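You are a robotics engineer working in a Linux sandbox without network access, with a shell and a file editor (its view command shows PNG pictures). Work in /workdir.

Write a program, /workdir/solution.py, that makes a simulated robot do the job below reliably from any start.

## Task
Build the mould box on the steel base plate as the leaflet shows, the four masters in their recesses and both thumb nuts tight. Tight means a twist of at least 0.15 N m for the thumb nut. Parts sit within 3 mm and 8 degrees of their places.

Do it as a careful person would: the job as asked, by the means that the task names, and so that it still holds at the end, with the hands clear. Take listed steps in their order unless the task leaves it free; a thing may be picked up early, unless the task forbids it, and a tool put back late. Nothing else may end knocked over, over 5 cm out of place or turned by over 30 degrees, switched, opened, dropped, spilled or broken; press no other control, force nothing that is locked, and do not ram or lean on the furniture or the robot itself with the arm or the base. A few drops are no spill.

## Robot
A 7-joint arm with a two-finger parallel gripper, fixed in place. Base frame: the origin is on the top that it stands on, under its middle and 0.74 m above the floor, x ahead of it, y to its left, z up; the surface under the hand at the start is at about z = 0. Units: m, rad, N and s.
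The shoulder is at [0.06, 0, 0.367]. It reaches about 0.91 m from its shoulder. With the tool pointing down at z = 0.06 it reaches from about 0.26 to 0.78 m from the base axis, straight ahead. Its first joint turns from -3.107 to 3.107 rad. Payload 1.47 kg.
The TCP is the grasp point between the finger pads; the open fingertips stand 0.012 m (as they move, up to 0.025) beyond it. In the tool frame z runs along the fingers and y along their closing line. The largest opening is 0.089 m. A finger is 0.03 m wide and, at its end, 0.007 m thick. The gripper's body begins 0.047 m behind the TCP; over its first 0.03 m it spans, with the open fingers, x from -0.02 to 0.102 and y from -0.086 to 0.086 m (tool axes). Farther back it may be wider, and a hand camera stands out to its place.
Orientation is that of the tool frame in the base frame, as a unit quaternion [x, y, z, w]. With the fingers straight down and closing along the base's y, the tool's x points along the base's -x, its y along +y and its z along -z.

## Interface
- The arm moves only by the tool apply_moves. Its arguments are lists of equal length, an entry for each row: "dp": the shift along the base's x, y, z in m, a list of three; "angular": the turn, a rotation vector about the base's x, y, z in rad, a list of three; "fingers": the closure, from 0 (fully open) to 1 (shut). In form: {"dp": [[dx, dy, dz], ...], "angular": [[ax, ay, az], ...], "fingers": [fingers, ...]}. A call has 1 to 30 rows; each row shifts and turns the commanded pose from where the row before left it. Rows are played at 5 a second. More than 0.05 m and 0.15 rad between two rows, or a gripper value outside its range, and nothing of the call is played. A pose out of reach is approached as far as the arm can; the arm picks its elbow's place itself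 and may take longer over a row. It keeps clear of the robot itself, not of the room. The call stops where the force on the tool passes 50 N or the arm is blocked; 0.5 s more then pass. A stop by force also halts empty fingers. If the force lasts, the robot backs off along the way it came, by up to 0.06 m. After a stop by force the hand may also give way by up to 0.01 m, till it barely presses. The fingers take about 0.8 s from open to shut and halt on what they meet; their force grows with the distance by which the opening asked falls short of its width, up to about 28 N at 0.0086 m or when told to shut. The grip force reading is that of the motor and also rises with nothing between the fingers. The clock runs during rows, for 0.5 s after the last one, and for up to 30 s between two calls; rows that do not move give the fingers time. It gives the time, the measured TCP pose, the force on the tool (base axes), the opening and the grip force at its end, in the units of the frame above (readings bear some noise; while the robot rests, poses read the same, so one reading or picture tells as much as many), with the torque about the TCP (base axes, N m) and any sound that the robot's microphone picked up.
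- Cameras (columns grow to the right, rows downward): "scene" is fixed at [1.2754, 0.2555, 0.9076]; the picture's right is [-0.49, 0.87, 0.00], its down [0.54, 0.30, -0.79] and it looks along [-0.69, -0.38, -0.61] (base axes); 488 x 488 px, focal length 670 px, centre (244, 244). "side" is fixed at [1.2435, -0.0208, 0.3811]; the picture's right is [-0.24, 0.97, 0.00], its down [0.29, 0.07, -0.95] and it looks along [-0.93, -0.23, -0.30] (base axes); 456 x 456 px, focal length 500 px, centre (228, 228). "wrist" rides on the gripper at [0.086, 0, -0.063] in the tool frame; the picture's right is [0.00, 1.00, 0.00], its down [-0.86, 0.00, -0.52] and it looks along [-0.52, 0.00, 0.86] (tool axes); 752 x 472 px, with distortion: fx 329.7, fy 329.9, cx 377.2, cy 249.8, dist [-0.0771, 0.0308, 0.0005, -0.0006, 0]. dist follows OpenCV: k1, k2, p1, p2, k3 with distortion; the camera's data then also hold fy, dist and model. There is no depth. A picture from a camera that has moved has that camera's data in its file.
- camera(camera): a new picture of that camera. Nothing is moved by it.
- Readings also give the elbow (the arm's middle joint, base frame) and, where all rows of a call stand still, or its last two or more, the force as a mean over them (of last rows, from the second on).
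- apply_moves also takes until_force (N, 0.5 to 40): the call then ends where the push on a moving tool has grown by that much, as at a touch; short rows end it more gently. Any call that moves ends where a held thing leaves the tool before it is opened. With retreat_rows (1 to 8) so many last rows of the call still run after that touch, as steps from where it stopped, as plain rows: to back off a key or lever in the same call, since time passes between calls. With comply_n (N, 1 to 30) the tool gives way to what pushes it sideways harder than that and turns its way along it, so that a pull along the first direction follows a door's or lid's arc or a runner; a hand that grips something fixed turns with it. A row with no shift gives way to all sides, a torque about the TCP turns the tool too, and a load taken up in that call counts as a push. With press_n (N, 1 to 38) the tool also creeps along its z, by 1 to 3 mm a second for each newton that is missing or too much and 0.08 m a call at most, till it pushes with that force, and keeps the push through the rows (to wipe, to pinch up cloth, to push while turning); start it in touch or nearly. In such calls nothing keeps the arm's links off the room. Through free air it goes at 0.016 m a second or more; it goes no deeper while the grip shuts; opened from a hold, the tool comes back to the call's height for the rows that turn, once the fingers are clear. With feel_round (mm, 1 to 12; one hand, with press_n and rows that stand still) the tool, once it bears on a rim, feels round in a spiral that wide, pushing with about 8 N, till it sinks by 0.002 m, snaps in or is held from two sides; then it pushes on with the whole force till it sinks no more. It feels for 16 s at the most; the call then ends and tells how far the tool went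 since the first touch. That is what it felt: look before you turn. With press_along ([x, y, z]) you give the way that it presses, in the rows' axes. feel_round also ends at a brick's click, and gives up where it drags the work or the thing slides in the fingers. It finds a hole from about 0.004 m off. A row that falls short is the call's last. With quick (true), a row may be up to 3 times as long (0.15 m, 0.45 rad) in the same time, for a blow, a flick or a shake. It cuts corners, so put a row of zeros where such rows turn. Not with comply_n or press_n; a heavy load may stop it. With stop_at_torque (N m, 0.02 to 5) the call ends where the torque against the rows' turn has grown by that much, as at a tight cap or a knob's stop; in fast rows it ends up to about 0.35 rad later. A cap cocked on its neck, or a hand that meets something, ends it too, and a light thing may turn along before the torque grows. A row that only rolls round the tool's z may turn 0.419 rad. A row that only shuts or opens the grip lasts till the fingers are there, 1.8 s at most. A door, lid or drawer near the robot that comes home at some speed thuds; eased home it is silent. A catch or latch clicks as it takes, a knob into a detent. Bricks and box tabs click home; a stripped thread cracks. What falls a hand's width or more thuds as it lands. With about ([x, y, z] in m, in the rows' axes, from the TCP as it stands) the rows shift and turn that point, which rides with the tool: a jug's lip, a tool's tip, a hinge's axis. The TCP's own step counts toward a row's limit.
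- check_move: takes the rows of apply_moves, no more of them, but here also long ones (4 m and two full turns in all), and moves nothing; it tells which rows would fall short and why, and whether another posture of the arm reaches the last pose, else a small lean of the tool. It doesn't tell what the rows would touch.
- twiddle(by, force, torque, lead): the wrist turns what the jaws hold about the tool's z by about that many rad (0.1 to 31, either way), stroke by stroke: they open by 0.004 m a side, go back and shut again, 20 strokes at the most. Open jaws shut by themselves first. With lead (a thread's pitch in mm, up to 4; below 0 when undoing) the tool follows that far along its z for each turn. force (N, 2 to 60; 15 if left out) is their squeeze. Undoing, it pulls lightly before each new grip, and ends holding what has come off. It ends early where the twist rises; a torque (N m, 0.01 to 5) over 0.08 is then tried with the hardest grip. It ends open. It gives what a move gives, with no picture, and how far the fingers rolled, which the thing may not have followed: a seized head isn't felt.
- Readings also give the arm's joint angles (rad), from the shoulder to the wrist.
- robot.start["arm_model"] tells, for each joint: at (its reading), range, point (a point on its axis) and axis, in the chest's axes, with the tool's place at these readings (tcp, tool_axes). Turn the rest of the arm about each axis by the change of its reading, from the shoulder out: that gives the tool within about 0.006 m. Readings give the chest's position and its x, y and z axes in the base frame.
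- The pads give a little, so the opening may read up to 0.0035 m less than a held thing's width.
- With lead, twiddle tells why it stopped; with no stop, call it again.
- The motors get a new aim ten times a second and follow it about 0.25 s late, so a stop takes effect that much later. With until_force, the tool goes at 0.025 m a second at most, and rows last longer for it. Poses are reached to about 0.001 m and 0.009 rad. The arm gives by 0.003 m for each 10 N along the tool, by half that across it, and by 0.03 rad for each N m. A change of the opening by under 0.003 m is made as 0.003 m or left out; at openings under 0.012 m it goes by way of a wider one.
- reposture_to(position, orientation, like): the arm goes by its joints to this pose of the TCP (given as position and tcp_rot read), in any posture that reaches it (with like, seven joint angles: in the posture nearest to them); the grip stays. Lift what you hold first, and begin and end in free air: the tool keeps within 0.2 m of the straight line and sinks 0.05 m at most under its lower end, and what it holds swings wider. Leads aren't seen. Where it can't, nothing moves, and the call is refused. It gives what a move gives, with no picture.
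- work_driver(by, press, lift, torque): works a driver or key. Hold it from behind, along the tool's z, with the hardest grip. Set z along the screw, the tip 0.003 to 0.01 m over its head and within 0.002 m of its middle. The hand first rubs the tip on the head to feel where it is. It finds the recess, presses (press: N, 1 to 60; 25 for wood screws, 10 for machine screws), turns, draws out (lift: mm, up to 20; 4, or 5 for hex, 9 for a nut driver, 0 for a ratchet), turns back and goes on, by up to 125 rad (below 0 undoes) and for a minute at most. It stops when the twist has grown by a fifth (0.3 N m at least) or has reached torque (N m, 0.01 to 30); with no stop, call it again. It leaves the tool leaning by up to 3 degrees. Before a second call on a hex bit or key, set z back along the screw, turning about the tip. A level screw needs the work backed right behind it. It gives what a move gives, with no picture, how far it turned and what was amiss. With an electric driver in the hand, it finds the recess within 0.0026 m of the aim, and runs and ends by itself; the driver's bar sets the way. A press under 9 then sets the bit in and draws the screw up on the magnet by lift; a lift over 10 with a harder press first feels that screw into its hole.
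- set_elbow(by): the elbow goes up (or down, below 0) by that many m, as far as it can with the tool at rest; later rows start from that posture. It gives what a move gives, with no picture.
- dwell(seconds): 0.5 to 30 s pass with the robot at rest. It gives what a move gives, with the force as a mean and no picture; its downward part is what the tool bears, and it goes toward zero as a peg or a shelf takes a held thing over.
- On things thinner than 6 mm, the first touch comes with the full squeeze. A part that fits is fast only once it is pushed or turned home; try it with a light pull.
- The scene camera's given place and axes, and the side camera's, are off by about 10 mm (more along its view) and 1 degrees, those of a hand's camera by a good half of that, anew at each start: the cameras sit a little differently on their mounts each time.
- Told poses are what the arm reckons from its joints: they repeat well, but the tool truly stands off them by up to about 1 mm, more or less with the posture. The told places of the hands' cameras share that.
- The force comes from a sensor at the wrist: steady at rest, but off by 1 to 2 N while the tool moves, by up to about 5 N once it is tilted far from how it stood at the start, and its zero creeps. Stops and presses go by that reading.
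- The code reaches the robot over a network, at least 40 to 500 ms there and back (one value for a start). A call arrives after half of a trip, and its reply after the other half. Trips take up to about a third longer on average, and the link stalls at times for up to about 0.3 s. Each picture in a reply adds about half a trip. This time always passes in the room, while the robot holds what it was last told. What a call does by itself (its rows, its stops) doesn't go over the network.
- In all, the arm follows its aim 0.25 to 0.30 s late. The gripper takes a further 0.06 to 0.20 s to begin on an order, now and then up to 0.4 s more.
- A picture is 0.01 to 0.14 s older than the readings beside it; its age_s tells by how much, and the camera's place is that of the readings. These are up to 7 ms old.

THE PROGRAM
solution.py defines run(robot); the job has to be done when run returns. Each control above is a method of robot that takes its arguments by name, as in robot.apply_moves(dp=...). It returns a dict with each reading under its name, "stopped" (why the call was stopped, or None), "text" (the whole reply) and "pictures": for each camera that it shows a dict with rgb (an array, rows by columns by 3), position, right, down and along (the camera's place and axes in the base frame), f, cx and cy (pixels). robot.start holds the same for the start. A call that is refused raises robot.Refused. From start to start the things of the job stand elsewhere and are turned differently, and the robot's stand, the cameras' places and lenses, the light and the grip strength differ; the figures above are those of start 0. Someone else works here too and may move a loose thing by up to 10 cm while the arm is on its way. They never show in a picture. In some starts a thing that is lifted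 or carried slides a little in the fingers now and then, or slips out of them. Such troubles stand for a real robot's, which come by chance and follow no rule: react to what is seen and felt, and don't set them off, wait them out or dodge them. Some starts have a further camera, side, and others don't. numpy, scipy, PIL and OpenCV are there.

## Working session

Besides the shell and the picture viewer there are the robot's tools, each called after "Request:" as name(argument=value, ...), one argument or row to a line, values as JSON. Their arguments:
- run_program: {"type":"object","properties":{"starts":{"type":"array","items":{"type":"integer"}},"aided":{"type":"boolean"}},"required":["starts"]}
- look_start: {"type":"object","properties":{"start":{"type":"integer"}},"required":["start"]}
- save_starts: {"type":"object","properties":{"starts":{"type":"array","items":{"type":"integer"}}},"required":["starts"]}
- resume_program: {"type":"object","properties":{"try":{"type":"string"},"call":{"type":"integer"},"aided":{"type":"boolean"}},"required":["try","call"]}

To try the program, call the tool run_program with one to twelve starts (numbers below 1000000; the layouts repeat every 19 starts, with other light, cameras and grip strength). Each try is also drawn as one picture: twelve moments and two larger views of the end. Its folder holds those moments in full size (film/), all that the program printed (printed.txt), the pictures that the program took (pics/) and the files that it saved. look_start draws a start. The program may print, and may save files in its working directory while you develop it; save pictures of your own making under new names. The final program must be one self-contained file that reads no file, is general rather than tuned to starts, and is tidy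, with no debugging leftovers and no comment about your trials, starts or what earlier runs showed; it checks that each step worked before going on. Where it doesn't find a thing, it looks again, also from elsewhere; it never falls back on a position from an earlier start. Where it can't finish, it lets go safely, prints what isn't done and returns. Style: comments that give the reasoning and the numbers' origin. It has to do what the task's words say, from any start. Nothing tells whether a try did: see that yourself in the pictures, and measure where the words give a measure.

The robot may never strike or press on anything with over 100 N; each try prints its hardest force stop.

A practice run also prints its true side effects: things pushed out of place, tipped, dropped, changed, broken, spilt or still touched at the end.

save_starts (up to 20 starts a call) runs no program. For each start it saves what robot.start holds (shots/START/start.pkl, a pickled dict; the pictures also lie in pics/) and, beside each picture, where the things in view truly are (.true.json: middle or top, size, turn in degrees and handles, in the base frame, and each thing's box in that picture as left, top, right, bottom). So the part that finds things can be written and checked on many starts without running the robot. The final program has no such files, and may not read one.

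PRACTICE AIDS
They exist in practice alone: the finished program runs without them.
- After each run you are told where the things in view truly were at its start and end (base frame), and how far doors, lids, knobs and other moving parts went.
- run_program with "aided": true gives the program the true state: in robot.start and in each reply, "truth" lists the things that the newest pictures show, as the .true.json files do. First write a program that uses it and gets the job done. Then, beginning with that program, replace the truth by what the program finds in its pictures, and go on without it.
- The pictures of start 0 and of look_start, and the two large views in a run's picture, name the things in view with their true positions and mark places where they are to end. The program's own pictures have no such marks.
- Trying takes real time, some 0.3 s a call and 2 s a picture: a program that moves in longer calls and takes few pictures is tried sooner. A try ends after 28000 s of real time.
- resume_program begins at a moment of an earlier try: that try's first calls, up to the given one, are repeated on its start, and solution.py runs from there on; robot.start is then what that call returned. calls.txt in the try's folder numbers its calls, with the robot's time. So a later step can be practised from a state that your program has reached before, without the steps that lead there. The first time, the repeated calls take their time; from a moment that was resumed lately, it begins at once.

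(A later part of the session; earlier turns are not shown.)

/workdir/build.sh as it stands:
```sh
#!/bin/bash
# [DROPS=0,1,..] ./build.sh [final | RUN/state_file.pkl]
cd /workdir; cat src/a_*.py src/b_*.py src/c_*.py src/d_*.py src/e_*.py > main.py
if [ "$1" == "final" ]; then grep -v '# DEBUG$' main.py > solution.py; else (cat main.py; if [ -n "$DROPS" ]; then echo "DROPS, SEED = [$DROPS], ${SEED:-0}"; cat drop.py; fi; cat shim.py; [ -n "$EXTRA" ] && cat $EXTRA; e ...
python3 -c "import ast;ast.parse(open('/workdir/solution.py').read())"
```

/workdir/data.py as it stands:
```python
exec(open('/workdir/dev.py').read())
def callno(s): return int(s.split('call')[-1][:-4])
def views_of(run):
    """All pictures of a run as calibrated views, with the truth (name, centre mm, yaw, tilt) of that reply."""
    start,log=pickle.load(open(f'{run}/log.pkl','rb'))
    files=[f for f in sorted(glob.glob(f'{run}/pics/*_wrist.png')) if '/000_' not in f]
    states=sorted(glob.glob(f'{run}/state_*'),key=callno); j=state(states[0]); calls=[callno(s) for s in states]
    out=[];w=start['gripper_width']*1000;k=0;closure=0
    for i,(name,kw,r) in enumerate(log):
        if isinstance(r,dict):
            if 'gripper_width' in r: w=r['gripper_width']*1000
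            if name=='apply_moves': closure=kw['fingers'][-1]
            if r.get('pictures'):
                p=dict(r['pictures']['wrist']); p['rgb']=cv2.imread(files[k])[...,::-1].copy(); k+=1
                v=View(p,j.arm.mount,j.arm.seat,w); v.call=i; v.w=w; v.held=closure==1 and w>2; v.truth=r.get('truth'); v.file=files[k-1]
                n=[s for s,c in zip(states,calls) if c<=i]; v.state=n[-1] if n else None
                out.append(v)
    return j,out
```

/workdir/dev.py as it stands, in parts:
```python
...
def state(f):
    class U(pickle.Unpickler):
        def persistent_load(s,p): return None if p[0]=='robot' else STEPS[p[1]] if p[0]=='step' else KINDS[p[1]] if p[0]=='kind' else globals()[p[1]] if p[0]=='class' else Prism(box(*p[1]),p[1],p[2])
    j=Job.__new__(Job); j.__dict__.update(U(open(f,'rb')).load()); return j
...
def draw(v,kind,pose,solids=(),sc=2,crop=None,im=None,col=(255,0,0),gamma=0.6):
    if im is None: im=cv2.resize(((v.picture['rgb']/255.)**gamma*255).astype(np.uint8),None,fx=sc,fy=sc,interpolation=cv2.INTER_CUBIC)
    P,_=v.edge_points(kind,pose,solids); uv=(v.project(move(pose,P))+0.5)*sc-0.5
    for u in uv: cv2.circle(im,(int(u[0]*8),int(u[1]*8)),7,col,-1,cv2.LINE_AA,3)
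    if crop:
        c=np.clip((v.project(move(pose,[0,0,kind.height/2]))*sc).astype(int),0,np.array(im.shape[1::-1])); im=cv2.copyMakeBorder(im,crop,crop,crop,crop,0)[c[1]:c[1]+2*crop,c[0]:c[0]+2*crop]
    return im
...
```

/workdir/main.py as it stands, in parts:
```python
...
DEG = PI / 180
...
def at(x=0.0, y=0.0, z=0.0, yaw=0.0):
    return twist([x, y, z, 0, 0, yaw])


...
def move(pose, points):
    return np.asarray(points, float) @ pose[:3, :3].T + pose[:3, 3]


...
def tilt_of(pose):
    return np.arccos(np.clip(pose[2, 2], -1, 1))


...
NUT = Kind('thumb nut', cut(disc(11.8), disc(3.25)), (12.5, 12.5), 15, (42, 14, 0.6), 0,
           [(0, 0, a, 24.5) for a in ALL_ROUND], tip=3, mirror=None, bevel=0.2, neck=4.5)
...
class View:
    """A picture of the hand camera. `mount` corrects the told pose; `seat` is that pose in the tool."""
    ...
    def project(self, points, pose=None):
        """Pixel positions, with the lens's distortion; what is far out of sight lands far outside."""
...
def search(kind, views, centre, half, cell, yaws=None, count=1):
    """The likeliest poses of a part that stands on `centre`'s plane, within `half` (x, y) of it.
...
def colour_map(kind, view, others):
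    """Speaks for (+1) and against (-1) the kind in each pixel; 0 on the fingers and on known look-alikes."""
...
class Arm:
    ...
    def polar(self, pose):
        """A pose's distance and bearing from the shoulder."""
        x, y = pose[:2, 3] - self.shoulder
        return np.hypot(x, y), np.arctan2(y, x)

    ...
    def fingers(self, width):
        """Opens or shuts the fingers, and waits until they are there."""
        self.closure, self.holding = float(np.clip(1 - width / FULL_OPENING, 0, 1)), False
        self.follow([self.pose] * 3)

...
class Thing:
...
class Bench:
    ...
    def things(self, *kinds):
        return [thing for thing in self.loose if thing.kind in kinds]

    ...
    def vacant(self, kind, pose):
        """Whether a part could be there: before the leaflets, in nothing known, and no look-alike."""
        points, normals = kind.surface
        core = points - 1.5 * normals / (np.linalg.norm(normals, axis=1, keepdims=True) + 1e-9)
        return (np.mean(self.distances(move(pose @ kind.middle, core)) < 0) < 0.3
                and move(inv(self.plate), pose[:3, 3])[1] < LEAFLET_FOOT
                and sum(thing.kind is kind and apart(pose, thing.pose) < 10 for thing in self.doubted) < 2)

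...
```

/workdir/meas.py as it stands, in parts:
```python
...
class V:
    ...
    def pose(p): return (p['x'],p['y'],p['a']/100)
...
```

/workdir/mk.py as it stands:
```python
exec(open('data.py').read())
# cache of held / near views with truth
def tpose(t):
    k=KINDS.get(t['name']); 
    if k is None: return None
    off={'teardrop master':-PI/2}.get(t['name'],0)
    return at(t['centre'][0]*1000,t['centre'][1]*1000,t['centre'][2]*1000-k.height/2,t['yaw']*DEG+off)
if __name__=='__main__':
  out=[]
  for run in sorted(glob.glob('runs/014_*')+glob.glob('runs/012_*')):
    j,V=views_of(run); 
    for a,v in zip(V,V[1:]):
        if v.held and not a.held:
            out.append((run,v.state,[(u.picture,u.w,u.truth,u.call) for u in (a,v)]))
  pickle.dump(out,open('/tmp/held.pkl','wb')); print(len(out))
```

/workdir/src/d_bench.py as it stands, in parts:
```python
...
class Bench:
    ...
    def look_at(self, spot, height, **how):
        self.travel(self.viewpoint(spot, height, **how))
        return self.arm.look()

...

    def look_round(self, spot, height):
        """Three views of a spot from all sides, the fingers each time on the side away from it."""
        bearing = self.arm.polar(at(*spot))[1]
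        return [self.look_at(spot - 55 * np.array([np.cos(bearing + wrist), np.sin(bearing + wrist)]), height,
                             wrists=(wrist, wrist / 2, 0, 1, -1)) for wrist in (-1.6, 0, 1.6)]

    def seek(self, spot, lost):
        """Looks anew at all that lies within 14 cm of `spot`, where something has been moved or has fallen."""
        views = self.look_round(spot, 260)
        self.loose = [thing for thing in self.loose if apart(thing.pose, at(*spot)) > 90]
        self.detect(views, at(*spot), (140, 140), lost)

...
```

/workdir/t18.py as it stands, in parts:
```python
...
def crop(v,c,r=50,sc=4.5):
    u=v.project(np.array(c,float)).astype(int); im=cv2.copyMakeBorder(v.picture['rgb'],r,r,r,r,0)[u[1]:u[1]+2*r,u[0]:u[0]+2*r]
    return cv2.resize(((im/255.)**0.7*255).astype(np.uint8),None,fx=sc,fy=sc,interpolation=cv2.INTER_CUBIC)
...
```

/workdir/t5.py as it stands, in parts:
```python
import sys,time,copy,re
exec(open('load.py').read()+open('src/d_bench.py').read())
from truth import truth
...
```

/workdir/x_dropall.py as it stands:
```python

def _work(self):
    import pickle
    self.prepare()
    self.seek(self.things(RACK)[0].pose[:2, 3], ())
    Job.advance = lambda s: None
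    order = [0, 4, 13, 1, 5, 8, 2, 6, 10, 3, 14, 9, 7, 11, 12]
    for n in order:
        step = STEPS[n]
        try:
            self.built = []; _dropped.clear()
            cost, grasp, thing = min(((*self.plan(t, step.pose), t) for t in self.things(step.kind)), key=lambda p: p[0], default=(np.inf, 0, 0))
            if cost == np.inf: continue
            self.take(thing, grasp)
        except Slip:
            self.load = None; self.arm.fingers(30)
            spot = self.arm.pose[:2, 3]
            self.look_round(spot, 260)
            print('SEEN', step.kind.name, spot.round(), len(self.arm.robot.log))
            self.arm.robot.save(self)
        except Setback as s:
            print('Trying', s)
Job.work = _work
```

View /tmp/a.png

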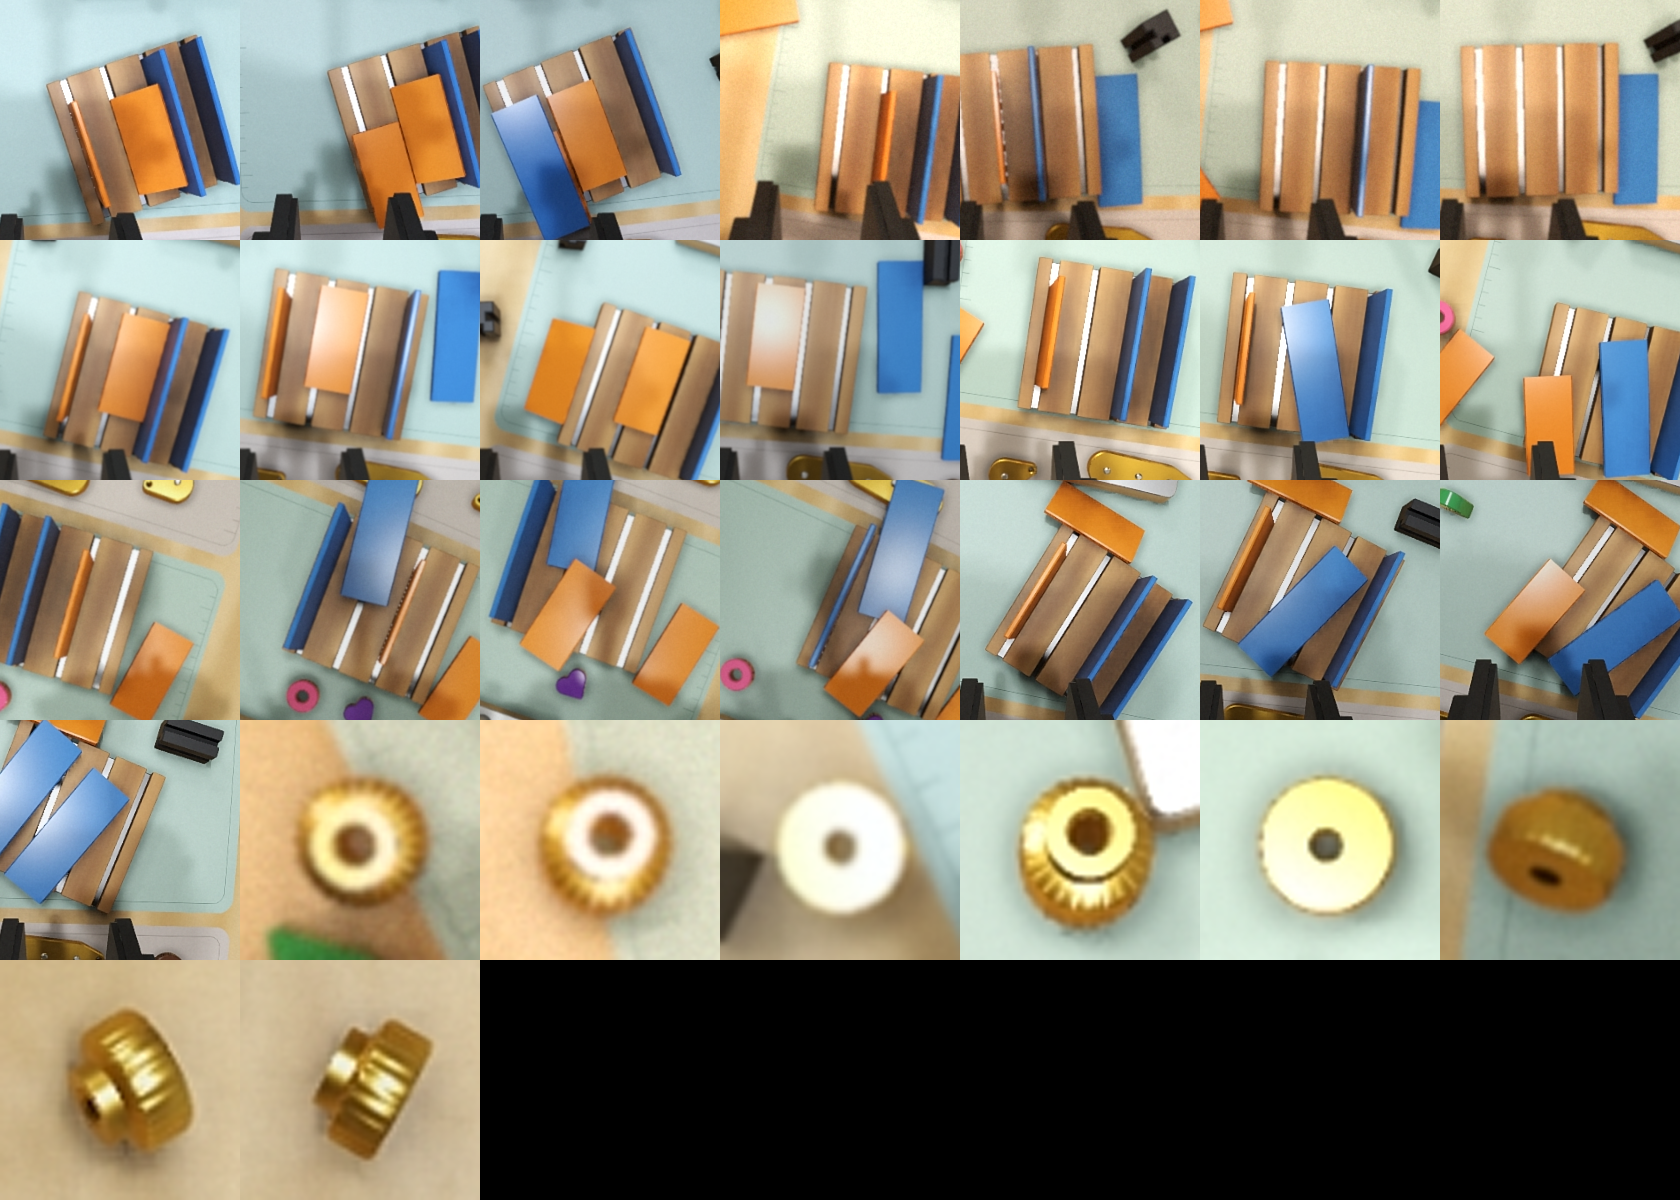

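```bash
cd /workdir && python3 - <<'E'
s=open('src/d_bench.py').read()
a=s.index("    def look_round(self"); b=s.index("    def seek(self")
s=s[:a]+'''    def look_round(self, spot, height):
        """Three views of a spot from all sides: slanting, to avoid glare, and aimed past it, to clear the fingers."""
        bearing = self.arm.polar(at(*spot))[1]
        return [self.look_at(move(at(*spot, 0, bearing + wrist), [-40, 0, 0])[:2], height, lean=0,
                             wrists=(wrist, 0.7 * wrist)) for wrist in (-2.1, 0, 2.1)]

'''+s[b:]
open('src/d_bench.py','w').write(s)
E
DROPS=0 SEED=100 EXTRA=x_dropall.py ./build.sh
```

```text
(no output)
```

Request:
run_program(
  starts=[1,4,6,10,12,14],
  aided=true,
)

```text
start 1: the program ran to its end; ended at 757 s after 457 calls; force stops 0; side effects: none; picture: runs/016_start1/film.png
truly, at the start (base frame, m): ring master middle [0.487, -0.118, 0.006], turned 50.0 degrees; hexagon master middle [0.501, -0.39, 0.006], turned -32.0 degrees; teardrop master middle [0.391, -0.305, 0.006], turned 160.0 degrees; heart master middle [0.605, -0.149, 0.006], turned -80.0 degrees; corner post middle [0.425, -0.052, 0.022], turned 150.0 degrees; corner post middle [0.554, -0.157, 0.022], turned -116.0 degrees; corner post middle [0.311, -0.332, 0.022], turned 33.0 degrees; corner post middle [0.447, -0.165, 0.022], turned -93.0 degrees; long wall middle [0.335, -0.22, 0.024], turned 180.0 degrees; long wall middle [0.335, -0.25, 0.024], turned 180.0 degrees; short wall middle [0.335, -0.16, 0.024], turned 180.0 degrees; short wall middle [0.335, -0.19, 0.024], turned 180.0 degrees; clamp frame middle [0.735, -0.209, 0.004], turned -98.0 degrees; thumb nut middle [0.568, -0.075, 0.008], turned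 156.0 degrees; thumb nut middle [0.383, -0.107, 0.008], turned -48.0 degrees; hair slide middle [0.156, -0.385, 0.006], turned -176.0 degrees
truly, at the end (base frame, m): ring master middle [0.453, -0.03, 0.006], turned 29.0 degrees; hexagon master middle [0.502, -0.39, 0.006], turned -32.0 degrees; teardrop master middle [0.396, -0.314, 0.006], turned 176.0 degrees; heart master middle [0.673, -0.155, 0.008], turned 76.0 degrees; corner post middle [0.426, -0.056, 0.01], turned -120.0 degrees; corner post middle [0.502, -0.172, 0.01], turned -23.0 degrees; corner post middle [0.32, -0.339, 0.022], turned 9.0 degrees; corner post middle [0.401, -0.131, 0.018], turned 53.0 degrees; long wall middle [0.319, -0.222, 0.017], turned 179.0 degrees; long wall middle [0.335, -0.25, 0.024], turned 180.0 degrees; short wall middle [0.335, -0.162, 0.024], turned 180.0 degrees; short wall middle [0.334, -0.105, 0.002], turned 86.0 degrees; clamp frame middle [0.752, -0.224, 0.004], turned -90.0 degrees; thumb nut middle [0.552, -0.045, 0.011], turned 164.0 degrees; thumb nut middle [0.383, -0.106, 0.008], turned -50.0 degrees; yellow bead middle [0.841, -0.235, 0.006], turned 4.0 degrees
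Trying the fingers did not get the thumb nut
Trying the short wall is not where it was seen
Trying the fingers did not get the long wall
Done.
real 819 cpu 47

start 4: the program ran to its end; ended at 813 s after 496 calls; force stops 0; side effects: none; picture: runs/016_start4/film.png
truly, at the start (base frame, m): ring master middle [0.725, -0.02, 0.006], turned -163.0 degrees; hexagon master middle [0.757, -0.08, 0.006], turned 100.0 degrees; teardrop master middle [0.399, -0.048, 0.006], turned -110.0 degrees; heart master middle [0.406, -0.345, 0.006], turned -110.0 degrees; corner post middle [0.294, -0.087, 0.022], turned -128.0 degrees; corner post middle [0.481, -0.107, 0.022], turned 49.0 degrees; corner post middle [0.388, -0.101, 0.022], turned 108.0 degrees; corner post middle [0.542, -0.357, 0.022], turned -83.0 degrees; long wall middle [0.311, -0.264, 0.024], turned 173.0 degrees; long wall middle [0.307, -0.293, 0.024], turned 173.0 degrees; short wall middle [0.318, -0.204, 0.024], turned 173.0 degrees; short wall middle [0.315, -0.234, 0.024], turned 173.0 degrees; clamp frame middle [0.719, -0.268, 0.004], turned -96.0 degrees; thumb nut middle [0.534, -0.07, 0.008], turned 151.0 degrees; thumb nut middle [0.62, -0.337, 0.008], turned -173.0 degrees; moulding base plate middle [0.524, -0.225, 0.033], turned 180.0 degrees
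truly, at the end (base frame, m): ring master middle [0.785, -0.037, 0.006], turned 13.0 degrees; hexagon master middle [0.811, -0.004, 0.006], turned 93.0 degrees; teardrop master middle [0.414, -0.029, 0.006], turned -165.0 degrees; heart master middle [0.331, -0.348, 0.006], turned -116.0 degrees; corner post middle [0.33, -0.031, 0.01], turned -44.0 degrees; corner post middle [0.455, -0.092, 0.01], turned 173.0 degrees; corner post middle [0.42, -0.091, 0.01], turned 180.0 degrees; corner post middle [0.402, -0.306, 0.01], turned -109.0 degrees; long wall middle [0.306, -0.27, 0.017], turned 173.0 degrees; long wall middle [0.313, -0.214, 0.017], turned 173.0 degrees; short wall middle [0.32, -0.172, 0.002], turned 173.0 degrees; short wall middle [0.314, -0.236, 0.024], turned 173.0 degrees; clamp frame middle [0.713, -0.248, 0.004], turned -90.0 degrees; thumb nut middle [0.57, -0.097, 0.008], turned -87.0 degrees; thumb nut middle [0.573, -0.365, 0.012], turned 129.0 degrees; moulding base plate middle [0.524, -0.225, 0.033], turned -180.0 degrees
Trying the hexagon master is not where it was seen
Done.
real 926 cpu 49

start 6: the program ran to its end; ended at 787 s after 472 calls; force stops 0; side effects: none; picture: runs/016_start6/film.png
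truly, at the start (base frame, m): ring master middle [0.457, -0.138, 0.006], turned 73.0 degrees; hexagon master middle [0.676, -0.135, 0.006], turned -63.0 degrees; teardrop master middle [0.327, -0.055, 0.006], turned 17.0 degrees; heart master middle [0.488, -0.031, 0.006], turned 164.0 degrees; corner post middle [0.432, -0.41, 0.022], turned 158.0 degrees; corner post middle [0.481, -0.4, 0.022], turned 169.0 degrees; corner post middle [0.44, -0.074, 0.022], turned 173.0 degrees; corner post middle [0.28, -0.336, 0.022], turned -9.0 degrees; long wall middle [0.284, -0.234, 0.024], turned 171.0 degrees; long wall middle [0.28, -0.263, 0.024], turned 171.0 degrees; short wall middle [0.294, -0.174, 0.024], turned 171.0 degrees; short wall middle [0.289, -0.204, 0.024], turned 171.0 degrees; clamp frame middle [0.677, -0.301, 0.004], turned -90.0 degrees; thumb nut middle [0.374, -0.083, 0.008], turned 76.0 degrees; thumb nut middle [0.59, -0.392, 0.008], turned -113.0 degrees; moulding base plate middle [0.474, -0.275, 0.033], turned 180.0 degrees
truly, at the end (base frame, m): ring master middle [0.444, -0.135, 0.006], turned 63.0 degrees; hexagon master middle [0.676, -0.132, 0.006], turned -63.0 degrees; teardrop master middle [0.231, 0.0, 0.006], turned -57.0 degrees; heart master middle [0.523, 0.017, 0.006], turned 40.0 degrees; corner post middle [0.453, -0.417, 0.01], turned -106.0 degrees; corner post middle [0.53, -0.393, 0.01], turned 158.0 degrees; corner post middle [0.376, -0.147, 0.01], turned -40.0 degrees; corner post middle [0.359, -0.328, 0.01], turned 155.0 degrees; long wall middle [0.29, -0.203, 0.017], turned 159.0 degrees; long wall middle [0.279, -0.265, 0.024], turned 170.0 degrees; short wall middle [0.302, -0.152, 0.018], turned -178.0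 degrees; short wall middle [0.251, -0.241, 0.022], turned 170.0 degrees; clamp frame middle [0.673, -0.299, 0.004], turned -95.0 degrees; thumb nut middle [0.299, -0.042, 0.011], turned -117.0 degrees; thumb nut middle [0.579, -0.385, 0.013], turned 164.0 degrees; moulding base plate middle [0.474, -0.275, 0.033], turned -180.0 degrees
Trying the teardrop master is not where it was seen
Trying the long wall is not where it was seen
Done.
real 890 cpu 48

start 10: the program ran to its end; ended at 880 s after 449 calls; force stops 0; side effects: none; picture: runs/016_start10/film.png
truly, at the start (base frame, m): ring master middle [0.539, -0.427, 0.006], turned 14.0 degrees; hexagon master middle [0.272, -0.112, 0.006], turned -31.0 degrees; teardrop master middle [0.566, -0.106, 0.006], turned 10.0 degrees; heart master middle [0.364, -0.114, 0.006], turned 110.0 degrees; corner post middle [0.406, -0.459, 0.022], turned -36.0 degrees; corner post middle [0.237, -0.425, 0.022], turned -4.0 degrees; corner post middle [0.331, -0.427, 0.022], turned 124.0 degrees; corner post middle [0.407, -0.195, 0.022], turned -101.0 degrees; long wall middle [0.255, -0.341, 0.024], turned 176.0 degrees; long wall middle [0.253, -0.371, 0.024], turned 176.0 degrees; short wall middle [0.259, -0.281, 0.024], turned 176.0 degrees; short wall middle [0.257, -0.311, 0.024], turned 176.0 degrees; clamp frame middle [0.658, -0.321, 0.004], turned -81.0 degrees; thumb nut middle [0.49, -0.133, 0.008], turned -177.0 degrees; thumb nut middle [0.653, -0.101, 0.008], turned 65.0 degrees
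truly, at the end (base frame, m): ring master middle [0.491, -0.411, 0.006], turned 40.0 degrees; hexagon master middle [0.246, -0.127, 0.006], turned -48.0 degrees; teardrop master middle [0.556, -0.122, 0.008], turned -73.0 degrees; heart master middle [0.241, -0.245, 0.011], turned 2.0 degrees; corner post middle [0.483, -0.452, 0.01], turned 28.0 degrees; corner post middle [0.273, -0.46, 0.01], turned 38.0 degrees; corner post middle [0.347, -0.467, 0.01], turned 174.0 degrees; corner post middle [0.343, -0.209, 0.01], turned -50.0 degrees; long wall middle [0.281, -0.341, 0.024], turned 176.0 degrees; long wall middle [0.253, -0.371, 0.024], turned 176.0 degrees; short wall middle [0.322, -0.182, 0.002], turned 41.0 degrees; short wall middle [0.27, -0.302, 0.017], turned 176.0 degrees; clamp frame middle [0.658, -0.321, 0.004], turned -81.0 degrees; thumb nut middle [0.476, -0.124, 0.008], turned -144.0 degrees; thumb nut middle [0.635, -0.12, 0.013], turned 147.0 degrees; wall rack middle [0.256, -0.326, 0.008], turned 176.0 degrees
Trying the long wall is not where it was seen
Trying the ring master is not where it was seen
Done.
real 946 cpu 47

start 12: the program ran to its end; ended at 799 s after 497 calls; force stops 0; side effects: none; picture: runs/016_start12/film.png
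truly, at the start (base frame, m): ring master middle [0.532, -0.086, 0.006], turned -33.0 degrees; hexagon master middle [0.563, -0.451, 0.006], turned 92.0 degrees; teardrop master middle [0.474, -0.143, 0.006], turned -74.0 degrees; heart master middle [0.414, -0.075, 0.006], turned -139.0 degrees; corner post middle [0.339, -0.425, 0.022], turned -46.0 degrees; corner post middle [0.436, -0.206, 0.022], turned 101.0 degrees; corner post middle [0.451, -0.434, 0.022], turned -86.0 degrees; corner post middle [0.316, -0.362, 0.022], turned -56.0 degrees; long wall middle [0.256, -0.285, 0.024], turned -176.0 degrees; long wall middle [0.258, -0.315, 0.024], turned -176.0 degrees; short wall middle [0.251, -0.225, 0.024], turned -176.0 degrees; short wall middle [0.253, -0.255, 0.024], turned -176.0 degrees; clamp frame middle [0.704, -0.333, 0.004], turned -94.0 degrees; thumb nut middle [0.676, -0.141, 0.008], turned 89.0 degrees; thumb nut middle [0.521, -0.23, 0.008], turned -15.0 degrees; moulding base plate middle [0.474, -0.325, 0.033], turned 180.0 degrees
truly, at the end (base frame, m): ring master middle [0.474, -0.003, 0.006], turned 110.0 degrees; hexagon master middle [0.537, -0.45, 0.006], turned 91.0 degrees; teardrop master middle [0.473, -0.076, 0.006], turned -76.0 degrees; heart master middle [0.459, -0.044, 0.008], turned -99.0 degrees; corner post middle [0.312, -0.386, 0.01], turned -1.0 degrees; corner post middle [0.378, -0.232, 0.01], turned 144.0 degrees; corner post middle [0.423, -0.411, 0.01], turned -105.0 degrees; corner post middle [0.302, -0.349, 0.01], turned 96.0 degrees; long wall middle [0.244, -0.305, 0.017], turned -178.0 degrees; long wall middle [0.229, -0.354, 0.002], turned -175.0 degrees; short wall middle [0.266, -0.23,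 0.017], turned -174.0 degrees; short wall middle [0.254, -0.255, 0.024], turned -176.0 degrees; clamp frame middle [0.715, -0.335, 0.004], turned -94.0 degrees; thumb nut middle [0.743, -0.115, 0.008], turned 169.0 degrees; thumb nut middle [0.579, -0.258, 0.013], turned 170.0 degrees; yellow bead middle [0.791, -0.285, 0.006], turned 4.0 degrees
Trying the teardrop master is not where it was seen
Done.
real 875 cpu 47

start 14: the program ran to its end; ended at 779 s after 412 calls; force stops 0; side effects: none; picture: runs/016_start14/film.png
truly, at the start (base frame, m): ring master middle [0.758, -0.173, 0.006], turned 15.0 degrees; hexagon master middle [0.592, -0.131, 0.006], turned -63.0 degrees; teardrop master middle [0.652, -0.07, 0.006], turned -140.0 degrees; heart master middle [0.292, -0.112, 0.006], turned -147.0 degrees; corner post middle [0.278, -0.053, 0.022], turned -133.0 degrees; corner post middle [0.48, -0.431, 0.022], turned 171.0 degrees; corner post middle [0.313, -0.442, 0.022], turned -72.0 degrees; corner post middle [0.493, -0.173, 0.022], turned 134.0 degrees; long wall middle [0.272, -0.353, 0.024], turned -169.0 degrees; long wall middle [0.278, -0.382, 0.024], turned -169.0 degrees; short wall middle [0.26, -0.294, 0.024], turned -169.0 degrees; short wall middle [0.266, -0.324, 0.024], turned -169.0 degrees; clamp frame middle [0.661, -0.331, 0.004], turned -85.0 degrees; thumb nut middle [0.344, -0.232, 0.008], turned 109.0 degrees; thumb nut middle [0.773, -0.116, 0.008], turned -20.0 degrees; moulding base plate middle [0.474, -0.325, 0.033], turned 180.0 degrees
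truly, at the end (base frame, m): ring master middle [0.758, -0.173, 0.006], turned 15.0 degrees; hexagon master middle [0.594, -0.122, 0.006], turned -62.0 degrees; teardrop master middle [0.532, -0.043, 0.006], turned -169.0 degrees; heart master middle [0.274, -0.135, 0.006], turned -157.0 degrees; corner post middle [0.278, -0.053, 0.022], turned -133.0 degrees; corner post middle [0.451, -0.46, 0.01], turned -72.0 degrees; corner post middle [0.334, -0.456, 0.01], turned 3.0 degrees; corner post middle [0.536, -0.229, 0.01], turned -131.0 degrees; long wall middle [0.274, -0.351, 0.017], turned -157.0 degrees; long wall middle [0.278, -0.384, 0.024], turned -169.0 degrees; short wall middle [0.269, -0.358, 0.021], turned -176.0 degrees; short wall middle [0.266, -0.326, 0.024], turned -169.0 degrees; clamp frame middle [0.645, -0.346, 0.004], turned -81.0 degrees; thumb nut middle [0.317, -0.225, 0.008], turned -155.0 degrees; thumb nut middle [0.773, -0.116, 0.008], turned -20.0 degrees; moulding base plate middle [0.474, -0.325, 0.033], turned 180.0 degrees
Trying the long wall is not where it was seen
Done.
real 857 cpu 47
```

```bash
cd /workdir && sed -i 's/015_/016_/' mkdrop.py && python3 mkdrop.py && cat > ev.py <<'E'
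exec(open('mk.py').read().split("if __name__")[0])
cv2.setNumThreads(1)
if os.environ.get('X'): exec(open(os.environ['X']).read())
D=pickle.load(open('/tmp/drops.pkl','rb')); K=os.environ.get('K','')
from multiprocessing import Pool
def one(run):
    out=[];prev=[];seen=[]
    for n,(r,name,spot,st,P,T) in enumerate(D):
        if r!=run or not re.search(K,name): continue
        j=state(st); kind=KINDS[name]; j.load=None
        S=[View(p,j.arm.mount,j.arm.seat,w) for p,w in P]
        C=lambda t:np.array(t['centre'])*1000
        mid=lambda th:(th.pose@th.kind.middle)[:3,3]
        # keep only the known things of that kind that are truly still there
        near=lambda th:min([np.linalg.norm(C(t)-mid(th)) for t in T]+[99])
        j.loose=[th for th in j.loose+prev if th.kind is not kind or near(th)<6]
        T=[t for t in T if min([np.linalg.norm(C(t)-mid(th)) for th in j.things(kind)]+[99])>6 and abs(C(t)[:2]-spot).max()<140]
        t0=time.time()
        F=[(m,p,w) for w,way in (('s',j.standing),('f',j.fallen)) for m,p in way(kind,S,at(*spot),(140,140))]
        F=[f for f in sorted(F,key=lambda f:-f[0]) if j.vacant(kind,f[1])]
        def err(p):
            c=(p@kind.middle)[:3,3]; t=min(T,key=lambda t:np.linalg.norm(C(t)-c),default=None)
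            if t is None: return 999,0,0
            tt=t['tilt'] if kind is NUT else min(t['tilt'],180-t['tilt'])
            return np.linalg.norm(C(t)-c),tilt_of(p)/DEG,tt
        if not F: out.append((n,f'{name} none {len(T)}',None)); continue
        m,p,w=F[0]; e,a,b=err(p); ok=e<3 and abs(a-b)<8
        wrong=[f for f in F if err(f[1])[0]>15]; other=[f for f in F if f[2]!=w and err(f[1])[0]<15]
        out.append((n,f"{'ok ' if ok else 'BAD' if T else 'out'} {name[:6]} {w} {m:.2f} e{e:.1f} tilt {a:.0f}/{b} z{(p@kind.middle)[2,3]:.0f} other {other[0][0] if other else 0:.2f} wrong {wrong[0][0] if wrong else 0:.2f} {time.time()-t0:.0f}s",p))
        if e<15: prev.append(Thing(kind,p))
    return out
if __name__=='__main__':
    R=sum(Pool(2).map(one,sorted({d[0] for d in D})),[]); pickle.dump(R,open('/tmp/ev.pkl','wb'))
    R.sort(key=lambda r:D[r[0]][1])
    for n,l,p in R:
        if os.environ.get('V') or not l.startswith('ok') or float(l.split(' e')[0].split()[-1])<1.35: print(n,l)
    print(sum(l.startswith('ok') for _,l,_ in R),'of',sum(not l.startswith('out') for _,l,_ in R))
E
OMP_NUM_THREADS=1 V=1 python3 ev.py
```

```text
76
11 ok  clamp  f 1.76 e0.8 tilt 0/0 z3 other 1.73 wrong 0.89 20s
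37 ok  clamp  f 1.69 e1.2 tilt 1/0 z3 other 1.66 wrong 0.83 15s
48 ok  clamp  f 1.72 e0.8 tilt 0/0 z4 other 1.71 wrong 0.93 15s
62 ok  clamp  f 1.83 e1.4 tilt 0/0 z4 other 1.81 wrong 0.91 15s
75 ok  clamp  f 1.80 e0.9 tilt 0/0 z3 other 1.76 wrong 0.95 15s
1 ok  corner f 1.47 e0.8 tilt 90/90 z10 other 0.84 wrong 0.63 4s
4 ok  corner f 1.50 e1.1 tilt 65/65 z18 other 0.84 wrong 0.66 4s
7 ok  corner s 1.82 e0.4 tilt 0/0 z22 other 1.39 wrong 0.81 4s
10 ok  corner f 1.58 e1.0 tilt 90/90 z11 other 0.00 wrong 0.69 4s
13 ok  corner f 1.38 e0.7 tilt 89/90 z10 other 0.79 wrong 0.69 6s
16 ok  corner f 1.48 e1.0 tilt 90/90 z10 other 0.63 wrong 0.61 4s
19 ok  corner f 1.42 e1.4 tilt 90/90 z10 other 0.00 wrong 0.93 4s
22 ok  corner f 1.44 e1.2 tilt 89/90 z10 other 0.82 wrong 0.78 4s
25 ok  corner f 1.56 e0.8 tilt 89/90 z10 other 0.82 wrong 0.81 4s
27 ok  corner f 1.05 e0.8 tilt 90/90 z10 other 0.00 wrong 0.61 3s
30 ok  corner f 0.93 e0.6 tilt 88/90 z10 other 0.00 wrong 0.86 4s
35 ok  corner f 0.98 e0.5 tilt 87/90 z10 other 0.65 wrong 0.94 4s
39 ok  corner f 1.75 e0.5 tilt 90/90 z10 other 0.83 wrong 0.75 4s
42 ok  corner f 1.27 e0.6 tilt 89/90 z10 other 0.75 wrong 0.72 4s
45 ok  corner f 1.39 e0.7 tilt 89/90 z11 other 0.00 wrong 0.73 3s
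49 ok  corner f 1.36 e0.7 tilt 89/90 z11 other 0.00 wrong 0.73 3s
52 ok  corner f 1.76 e1.0 tilt 90/90 z11 other 0.92 wrong 0.73 4s
55 ok  corner f 1.31 e1.2 tilt 90/90 z10 other 0.00 wrong 0.62 4s
60 out corner f 1.49 e999.0 tilt 0/0 z10 other 0.00 wrong 1.49 4s
64 ok  corner f 1.29 e0.9 tilt 90/90 z11 other 0.68 wrong 0.83 5s
66 ok  corner f 1.60 e0.9 tilt 90/90 z11 other 0.71 wrong 0.79 5s
69 ok  corner f 1.60 e0.6 tilt 90/90 z10 other 0.64 wrong 0.80 3s
74 ok  corner f 1.42 e1.0 tilt 90/90 z10 other 0.81 wrong 0.65 4s
6 BAD heart  s 1.08 e2.6 tilt 0/90 z6 other 0.00 wrong 0.00 3s
18 BAD heart  s 1.37 e5.8 tilt 0/90 z6 other 0.00 wrong 0.58 4s
29 BAD heart  s 1.06 e31.8 tilt 0/90 z6 other 0.00 wrong 1.06 3s
44 ok  heart  s 1.84 e0.2 tilt 0/0 z6 other 1.01 wrong 0.88 3s
54 ok  heart  s 1.84 e0.7 tilt 0/0 z6 other 1.10 wrong 0.00 3s
68 ok  heart  s 1.69 e0.9 tilt 0/0 z6 other 0.00 wrong 0.56 4s
0 ok  hexago s 1.83 e0.6 tilt 0/0 z6 other 0.96 wrong 0.00 3s
12 ok  hexago s 1.73 e1.1 tilt 0/0 z6 other 1.54 wrong 1.33 6s
24 ok  hexago s 1.79 e0.4 tilt 0/0 z6 other 0.00 wrong 0.00 3s
38 ok  hexago s 1.76 e0.8 tilt 0/0 z6 other 1.57 wrong 0.37 3s
63 ok  hexago s 1.82 e0.9 tilt 0/0 z6 other 1.50 wrong 0.85 2s
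8 BAD long w s 0.63 e52.2 tilt 0/0 z24 other 0.00 wrong 0.63 3s
23 BAD long w s 1.04 e22.4 tilt 0/9 z24 other 0.00 wrong 1.04 2s
31 BAD long w s 0.84 e47.1 tilt 0/90 z24 other 0.00 wrong 0.84 2s
36 BAD long w s 0.72 e18.6 tilt 0/90 z24 other 0.68 wrong 0.72 3s
46 BAD long w f 0.68 e39.8 tilt 72/90 z52 other 0.54 wrong 0.68 3s
56 BAD long w f 0.88 e5.3 tilt 22/90 z18 other 0.84 wrong 0.00 3s
61 ok  long w f 1.46 e1.2 tilt 84/90 z17 other 0.43 wrong 1.05 3s
70 ok  long w f 1.18 e1.5 tilt 90/90 z16 other 0.63 wrong 0.54 3s
9 ok  ring m s 1.66 e0.6 tilt 0/0 z6 other 1.36 wrong 0.77 3s
32 ok  ring m s 1.62 e0.1 tilt 0/0 z6 other 0.00 wrong 0.90 2s
57 ok  ring m s 1.75 e1.4 tilt 0/0 z6 other 0.91 wrong 1.01 3s
71 ok  ring m s 1.86 e0.2 tilt 0/0 z6 other 1.38 wrong 0.00 2s
5 ok  short  f 1.36 e0.4 tilt 89/90 z2 other 0.00 wrong 0.51 3s
17 BAD short  f 0.92 e3.0 tilt 77/90 z19 other 0.52 wrong 0.00 3s
21 BAD short  s 0.58 e119.3 tilt 0/90 z24 other 0.00 wrong 0.58 2s
28 ok  short  f 1.60 e1.2 tilt 19/19 z29 other 0.88 wrong 0.00 3s
34 ok  short  s 1.48 e0.8 tilt 0/0 z24 other 1.15 wrong 0.84 3s
43 ok  short  s 1.80 e0.3 tilt 0/0 z24 other 1.23 wrong 0.00 3s
47 BAD short  s 0.88 e63.5 tilt 0/90 z24 other 0.74 wrong 0.88 3s
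53 ok  short  s 1.48 e2.8 tilt 0/5 z24 other 1.42 wrong 0.00 3s
59 ok  short  f 1.55 e0.8 tilt 87/90 z2 other 0.00 wrong 0.41 3s
67 ok  short  f 1.43 e0.9 tilt 54/54 z27 other 0.00 wrong 0.44 3s
73 ok  short  f 1.21 e1.0 tilt 0/0 z18 other 0.00 wrong 0.76 3s
3 ok  teardr s 1.90 e0.6 tilt 0/0 z6 other 0.00 wrong 0.00 4s
15 BAD teardr s 1.24 e2.1 tilt 0/90 z6 other 0.00 wrong 0.57 3s
41 ok  teardr s 1.79 e1.0 tilt 0/0 z6 other 0.92 wrong 0.66 3s
51 ok  teardr s 1.92 e0.7 tilt 0/0 z6 other 1.19 wrong 0.00 4s
2 ok  thumb  f 1.62 e0.6 tilt 48/48 z11 other 1.24 wrong 0.34 2s
14 ok  thumb  s 1.76 e1.1 tilt 0/0 z7 other 1.16 wrong 0.44 2s
20 BAD thumb  s 1.29 e5.8 tilt 0/90 z8 other 1.02 wrong 0.34 3s
26 BAD thumb  s 1.16 e5.8 tilt 0/90 z7 other 0.96 wrong 0.00 3s
33 BAD thumb  s 1.33 e0.8 tilt 0/180 z7 other 0.92 wrong 0.70 3s
40 ok  thumb  s 1.87 e1.1 tilt 0/0 z7 other 1.18 wrong 0.98 2s
50 BAD thumb  s 1.43 e1.3 tilt 0/180 z8 other 1.05 wrong 0.00 3s
58 ok  thumb  f 1.41 e1.2 tilt 90/90 z13 other 1.24 wrong 0.00 2s
65 ok  thumb  f 1.56 e0.9 tilt 49/48 z11 other 1.21 wrong 0.71 3s
72 BAD thumb  s 1.23 e5.6 tilt 0/90 z8 other 1.07 wrong 0.00 3s
57 of 75
```

```bash
cd /workdir && cat > vw.py <<'E'
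exec(open('ev.py').read().split("from multiprocessing")[0])
R={n:(l,p) for n,l,p in pickle.load(open('/tmp/ev.pkl','rb'))}
rows=[]
for n in map(int,sys.argv[1:]):
    r,name,spot,st,P,T=D[n]; j=state(st); kind=KINDS[name]; S=[View(p,j.arm.mount,j.arm.seat,w) for p,w in P]
    mid=lambda th:(th.pose@th.kind.middle)[:3,3]
    T=[t for t in T if min([np.linalg.norm(np.array(t['centre'])*1000-mid(th)) for th in j.things(kind)]+[99])>6]
    c=min((np.array(t['centre'])*1000 for t in T),key=lambda c:np.linalg.norm(c[:2]-spot)); h=90 if 'wall' in name else 36; row=[]
    for v in S:
        u=v.project(c).astype(int); crop=lambda im,s=1:cv2.resize(cv2.copyMakeBorder(im,h*s,h*s,h*s,h*s,0)[u[1]*s:(u[1]+2*h)*s,u[0]*s:(u[0]+2*h)*s],(150,150),interpolation=cv2.INTER_AREA if s>1 else cv2.INTER_CUBIC)
        p=R.get(n,(0,None))[1]
        row.append(crop(draw(v,kind,p,sc=2,gamma=1),2) if p is not None and os.environ.get('O') else crop(v.picture['rgb']))
        row.append(np.dstack([crop(np.clip(colour_map(kind,v,[])*127+128,0,255).astype(np.uint8))]*3))
    row=np.hstack(row); cv2.putText(row,str(n),(2,14),0,0.5,(255,0,0),2); rows.append(row)
rows+=[rows[0]*0]*(len(rows)%2)
cv2.imwrite('/tmp/a.png',np.vstack([np.hstack(rows[i:i+2]) for i in range(0,len(rows),2)])[...,::-1])
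E
python3 vw.py 6 18 29 15 8 31 36 46 56 17 21 47 20 26 33 50 27 30
```

```text
Traceback (most recent call last):
  File "/workdir/vw.py", line 12, in <module>
    row.append(crop(draw(v,kind,p,sc=2,gamma=1),2) if p is not None and os.environ.get('O') else crop(v.picture['rgb']))
                                                                                                 ~~~~^^^^^^^^^^^^^^^^^^
  File "/workdir/vw.py", line 10, in <lambda>
    u=v.project(c).astype(int); crop=lambda im,s=1:cv2.resize(cv2.copyMakeBorder(im,h*s,h*s,h*s,h*s,0)[u[1]*s:(u[1]+2*h)*s,u[0]*s:(u[0]+2*h)*s],(150,150),interpolation=cv2.INTER_AREA if s>1 else cv2.INTER_CUBIC)
                                                   ~~~~~~~~~~^^^^^^^^^^^^^^^^^^^^^^^^^^^^^^^^^^^^^^^^^^^^^^^^^^^^^^^^^^^^^^^^^^^^^^^^^^^^^^^^^^^^^^^^^^^^^^^^^^^^^^^^^^^^^^^^^^^^^^^^^^^^^^^^^^^^^^^^^^^^^^^^^^^^^^
cv2.error: OpenCV(4.12.0) /io/opencv/modules/imgproc/src/resize.cpp:4208: error: (-215:Assertion failed) !ssize.empty() in function 'resize'
```

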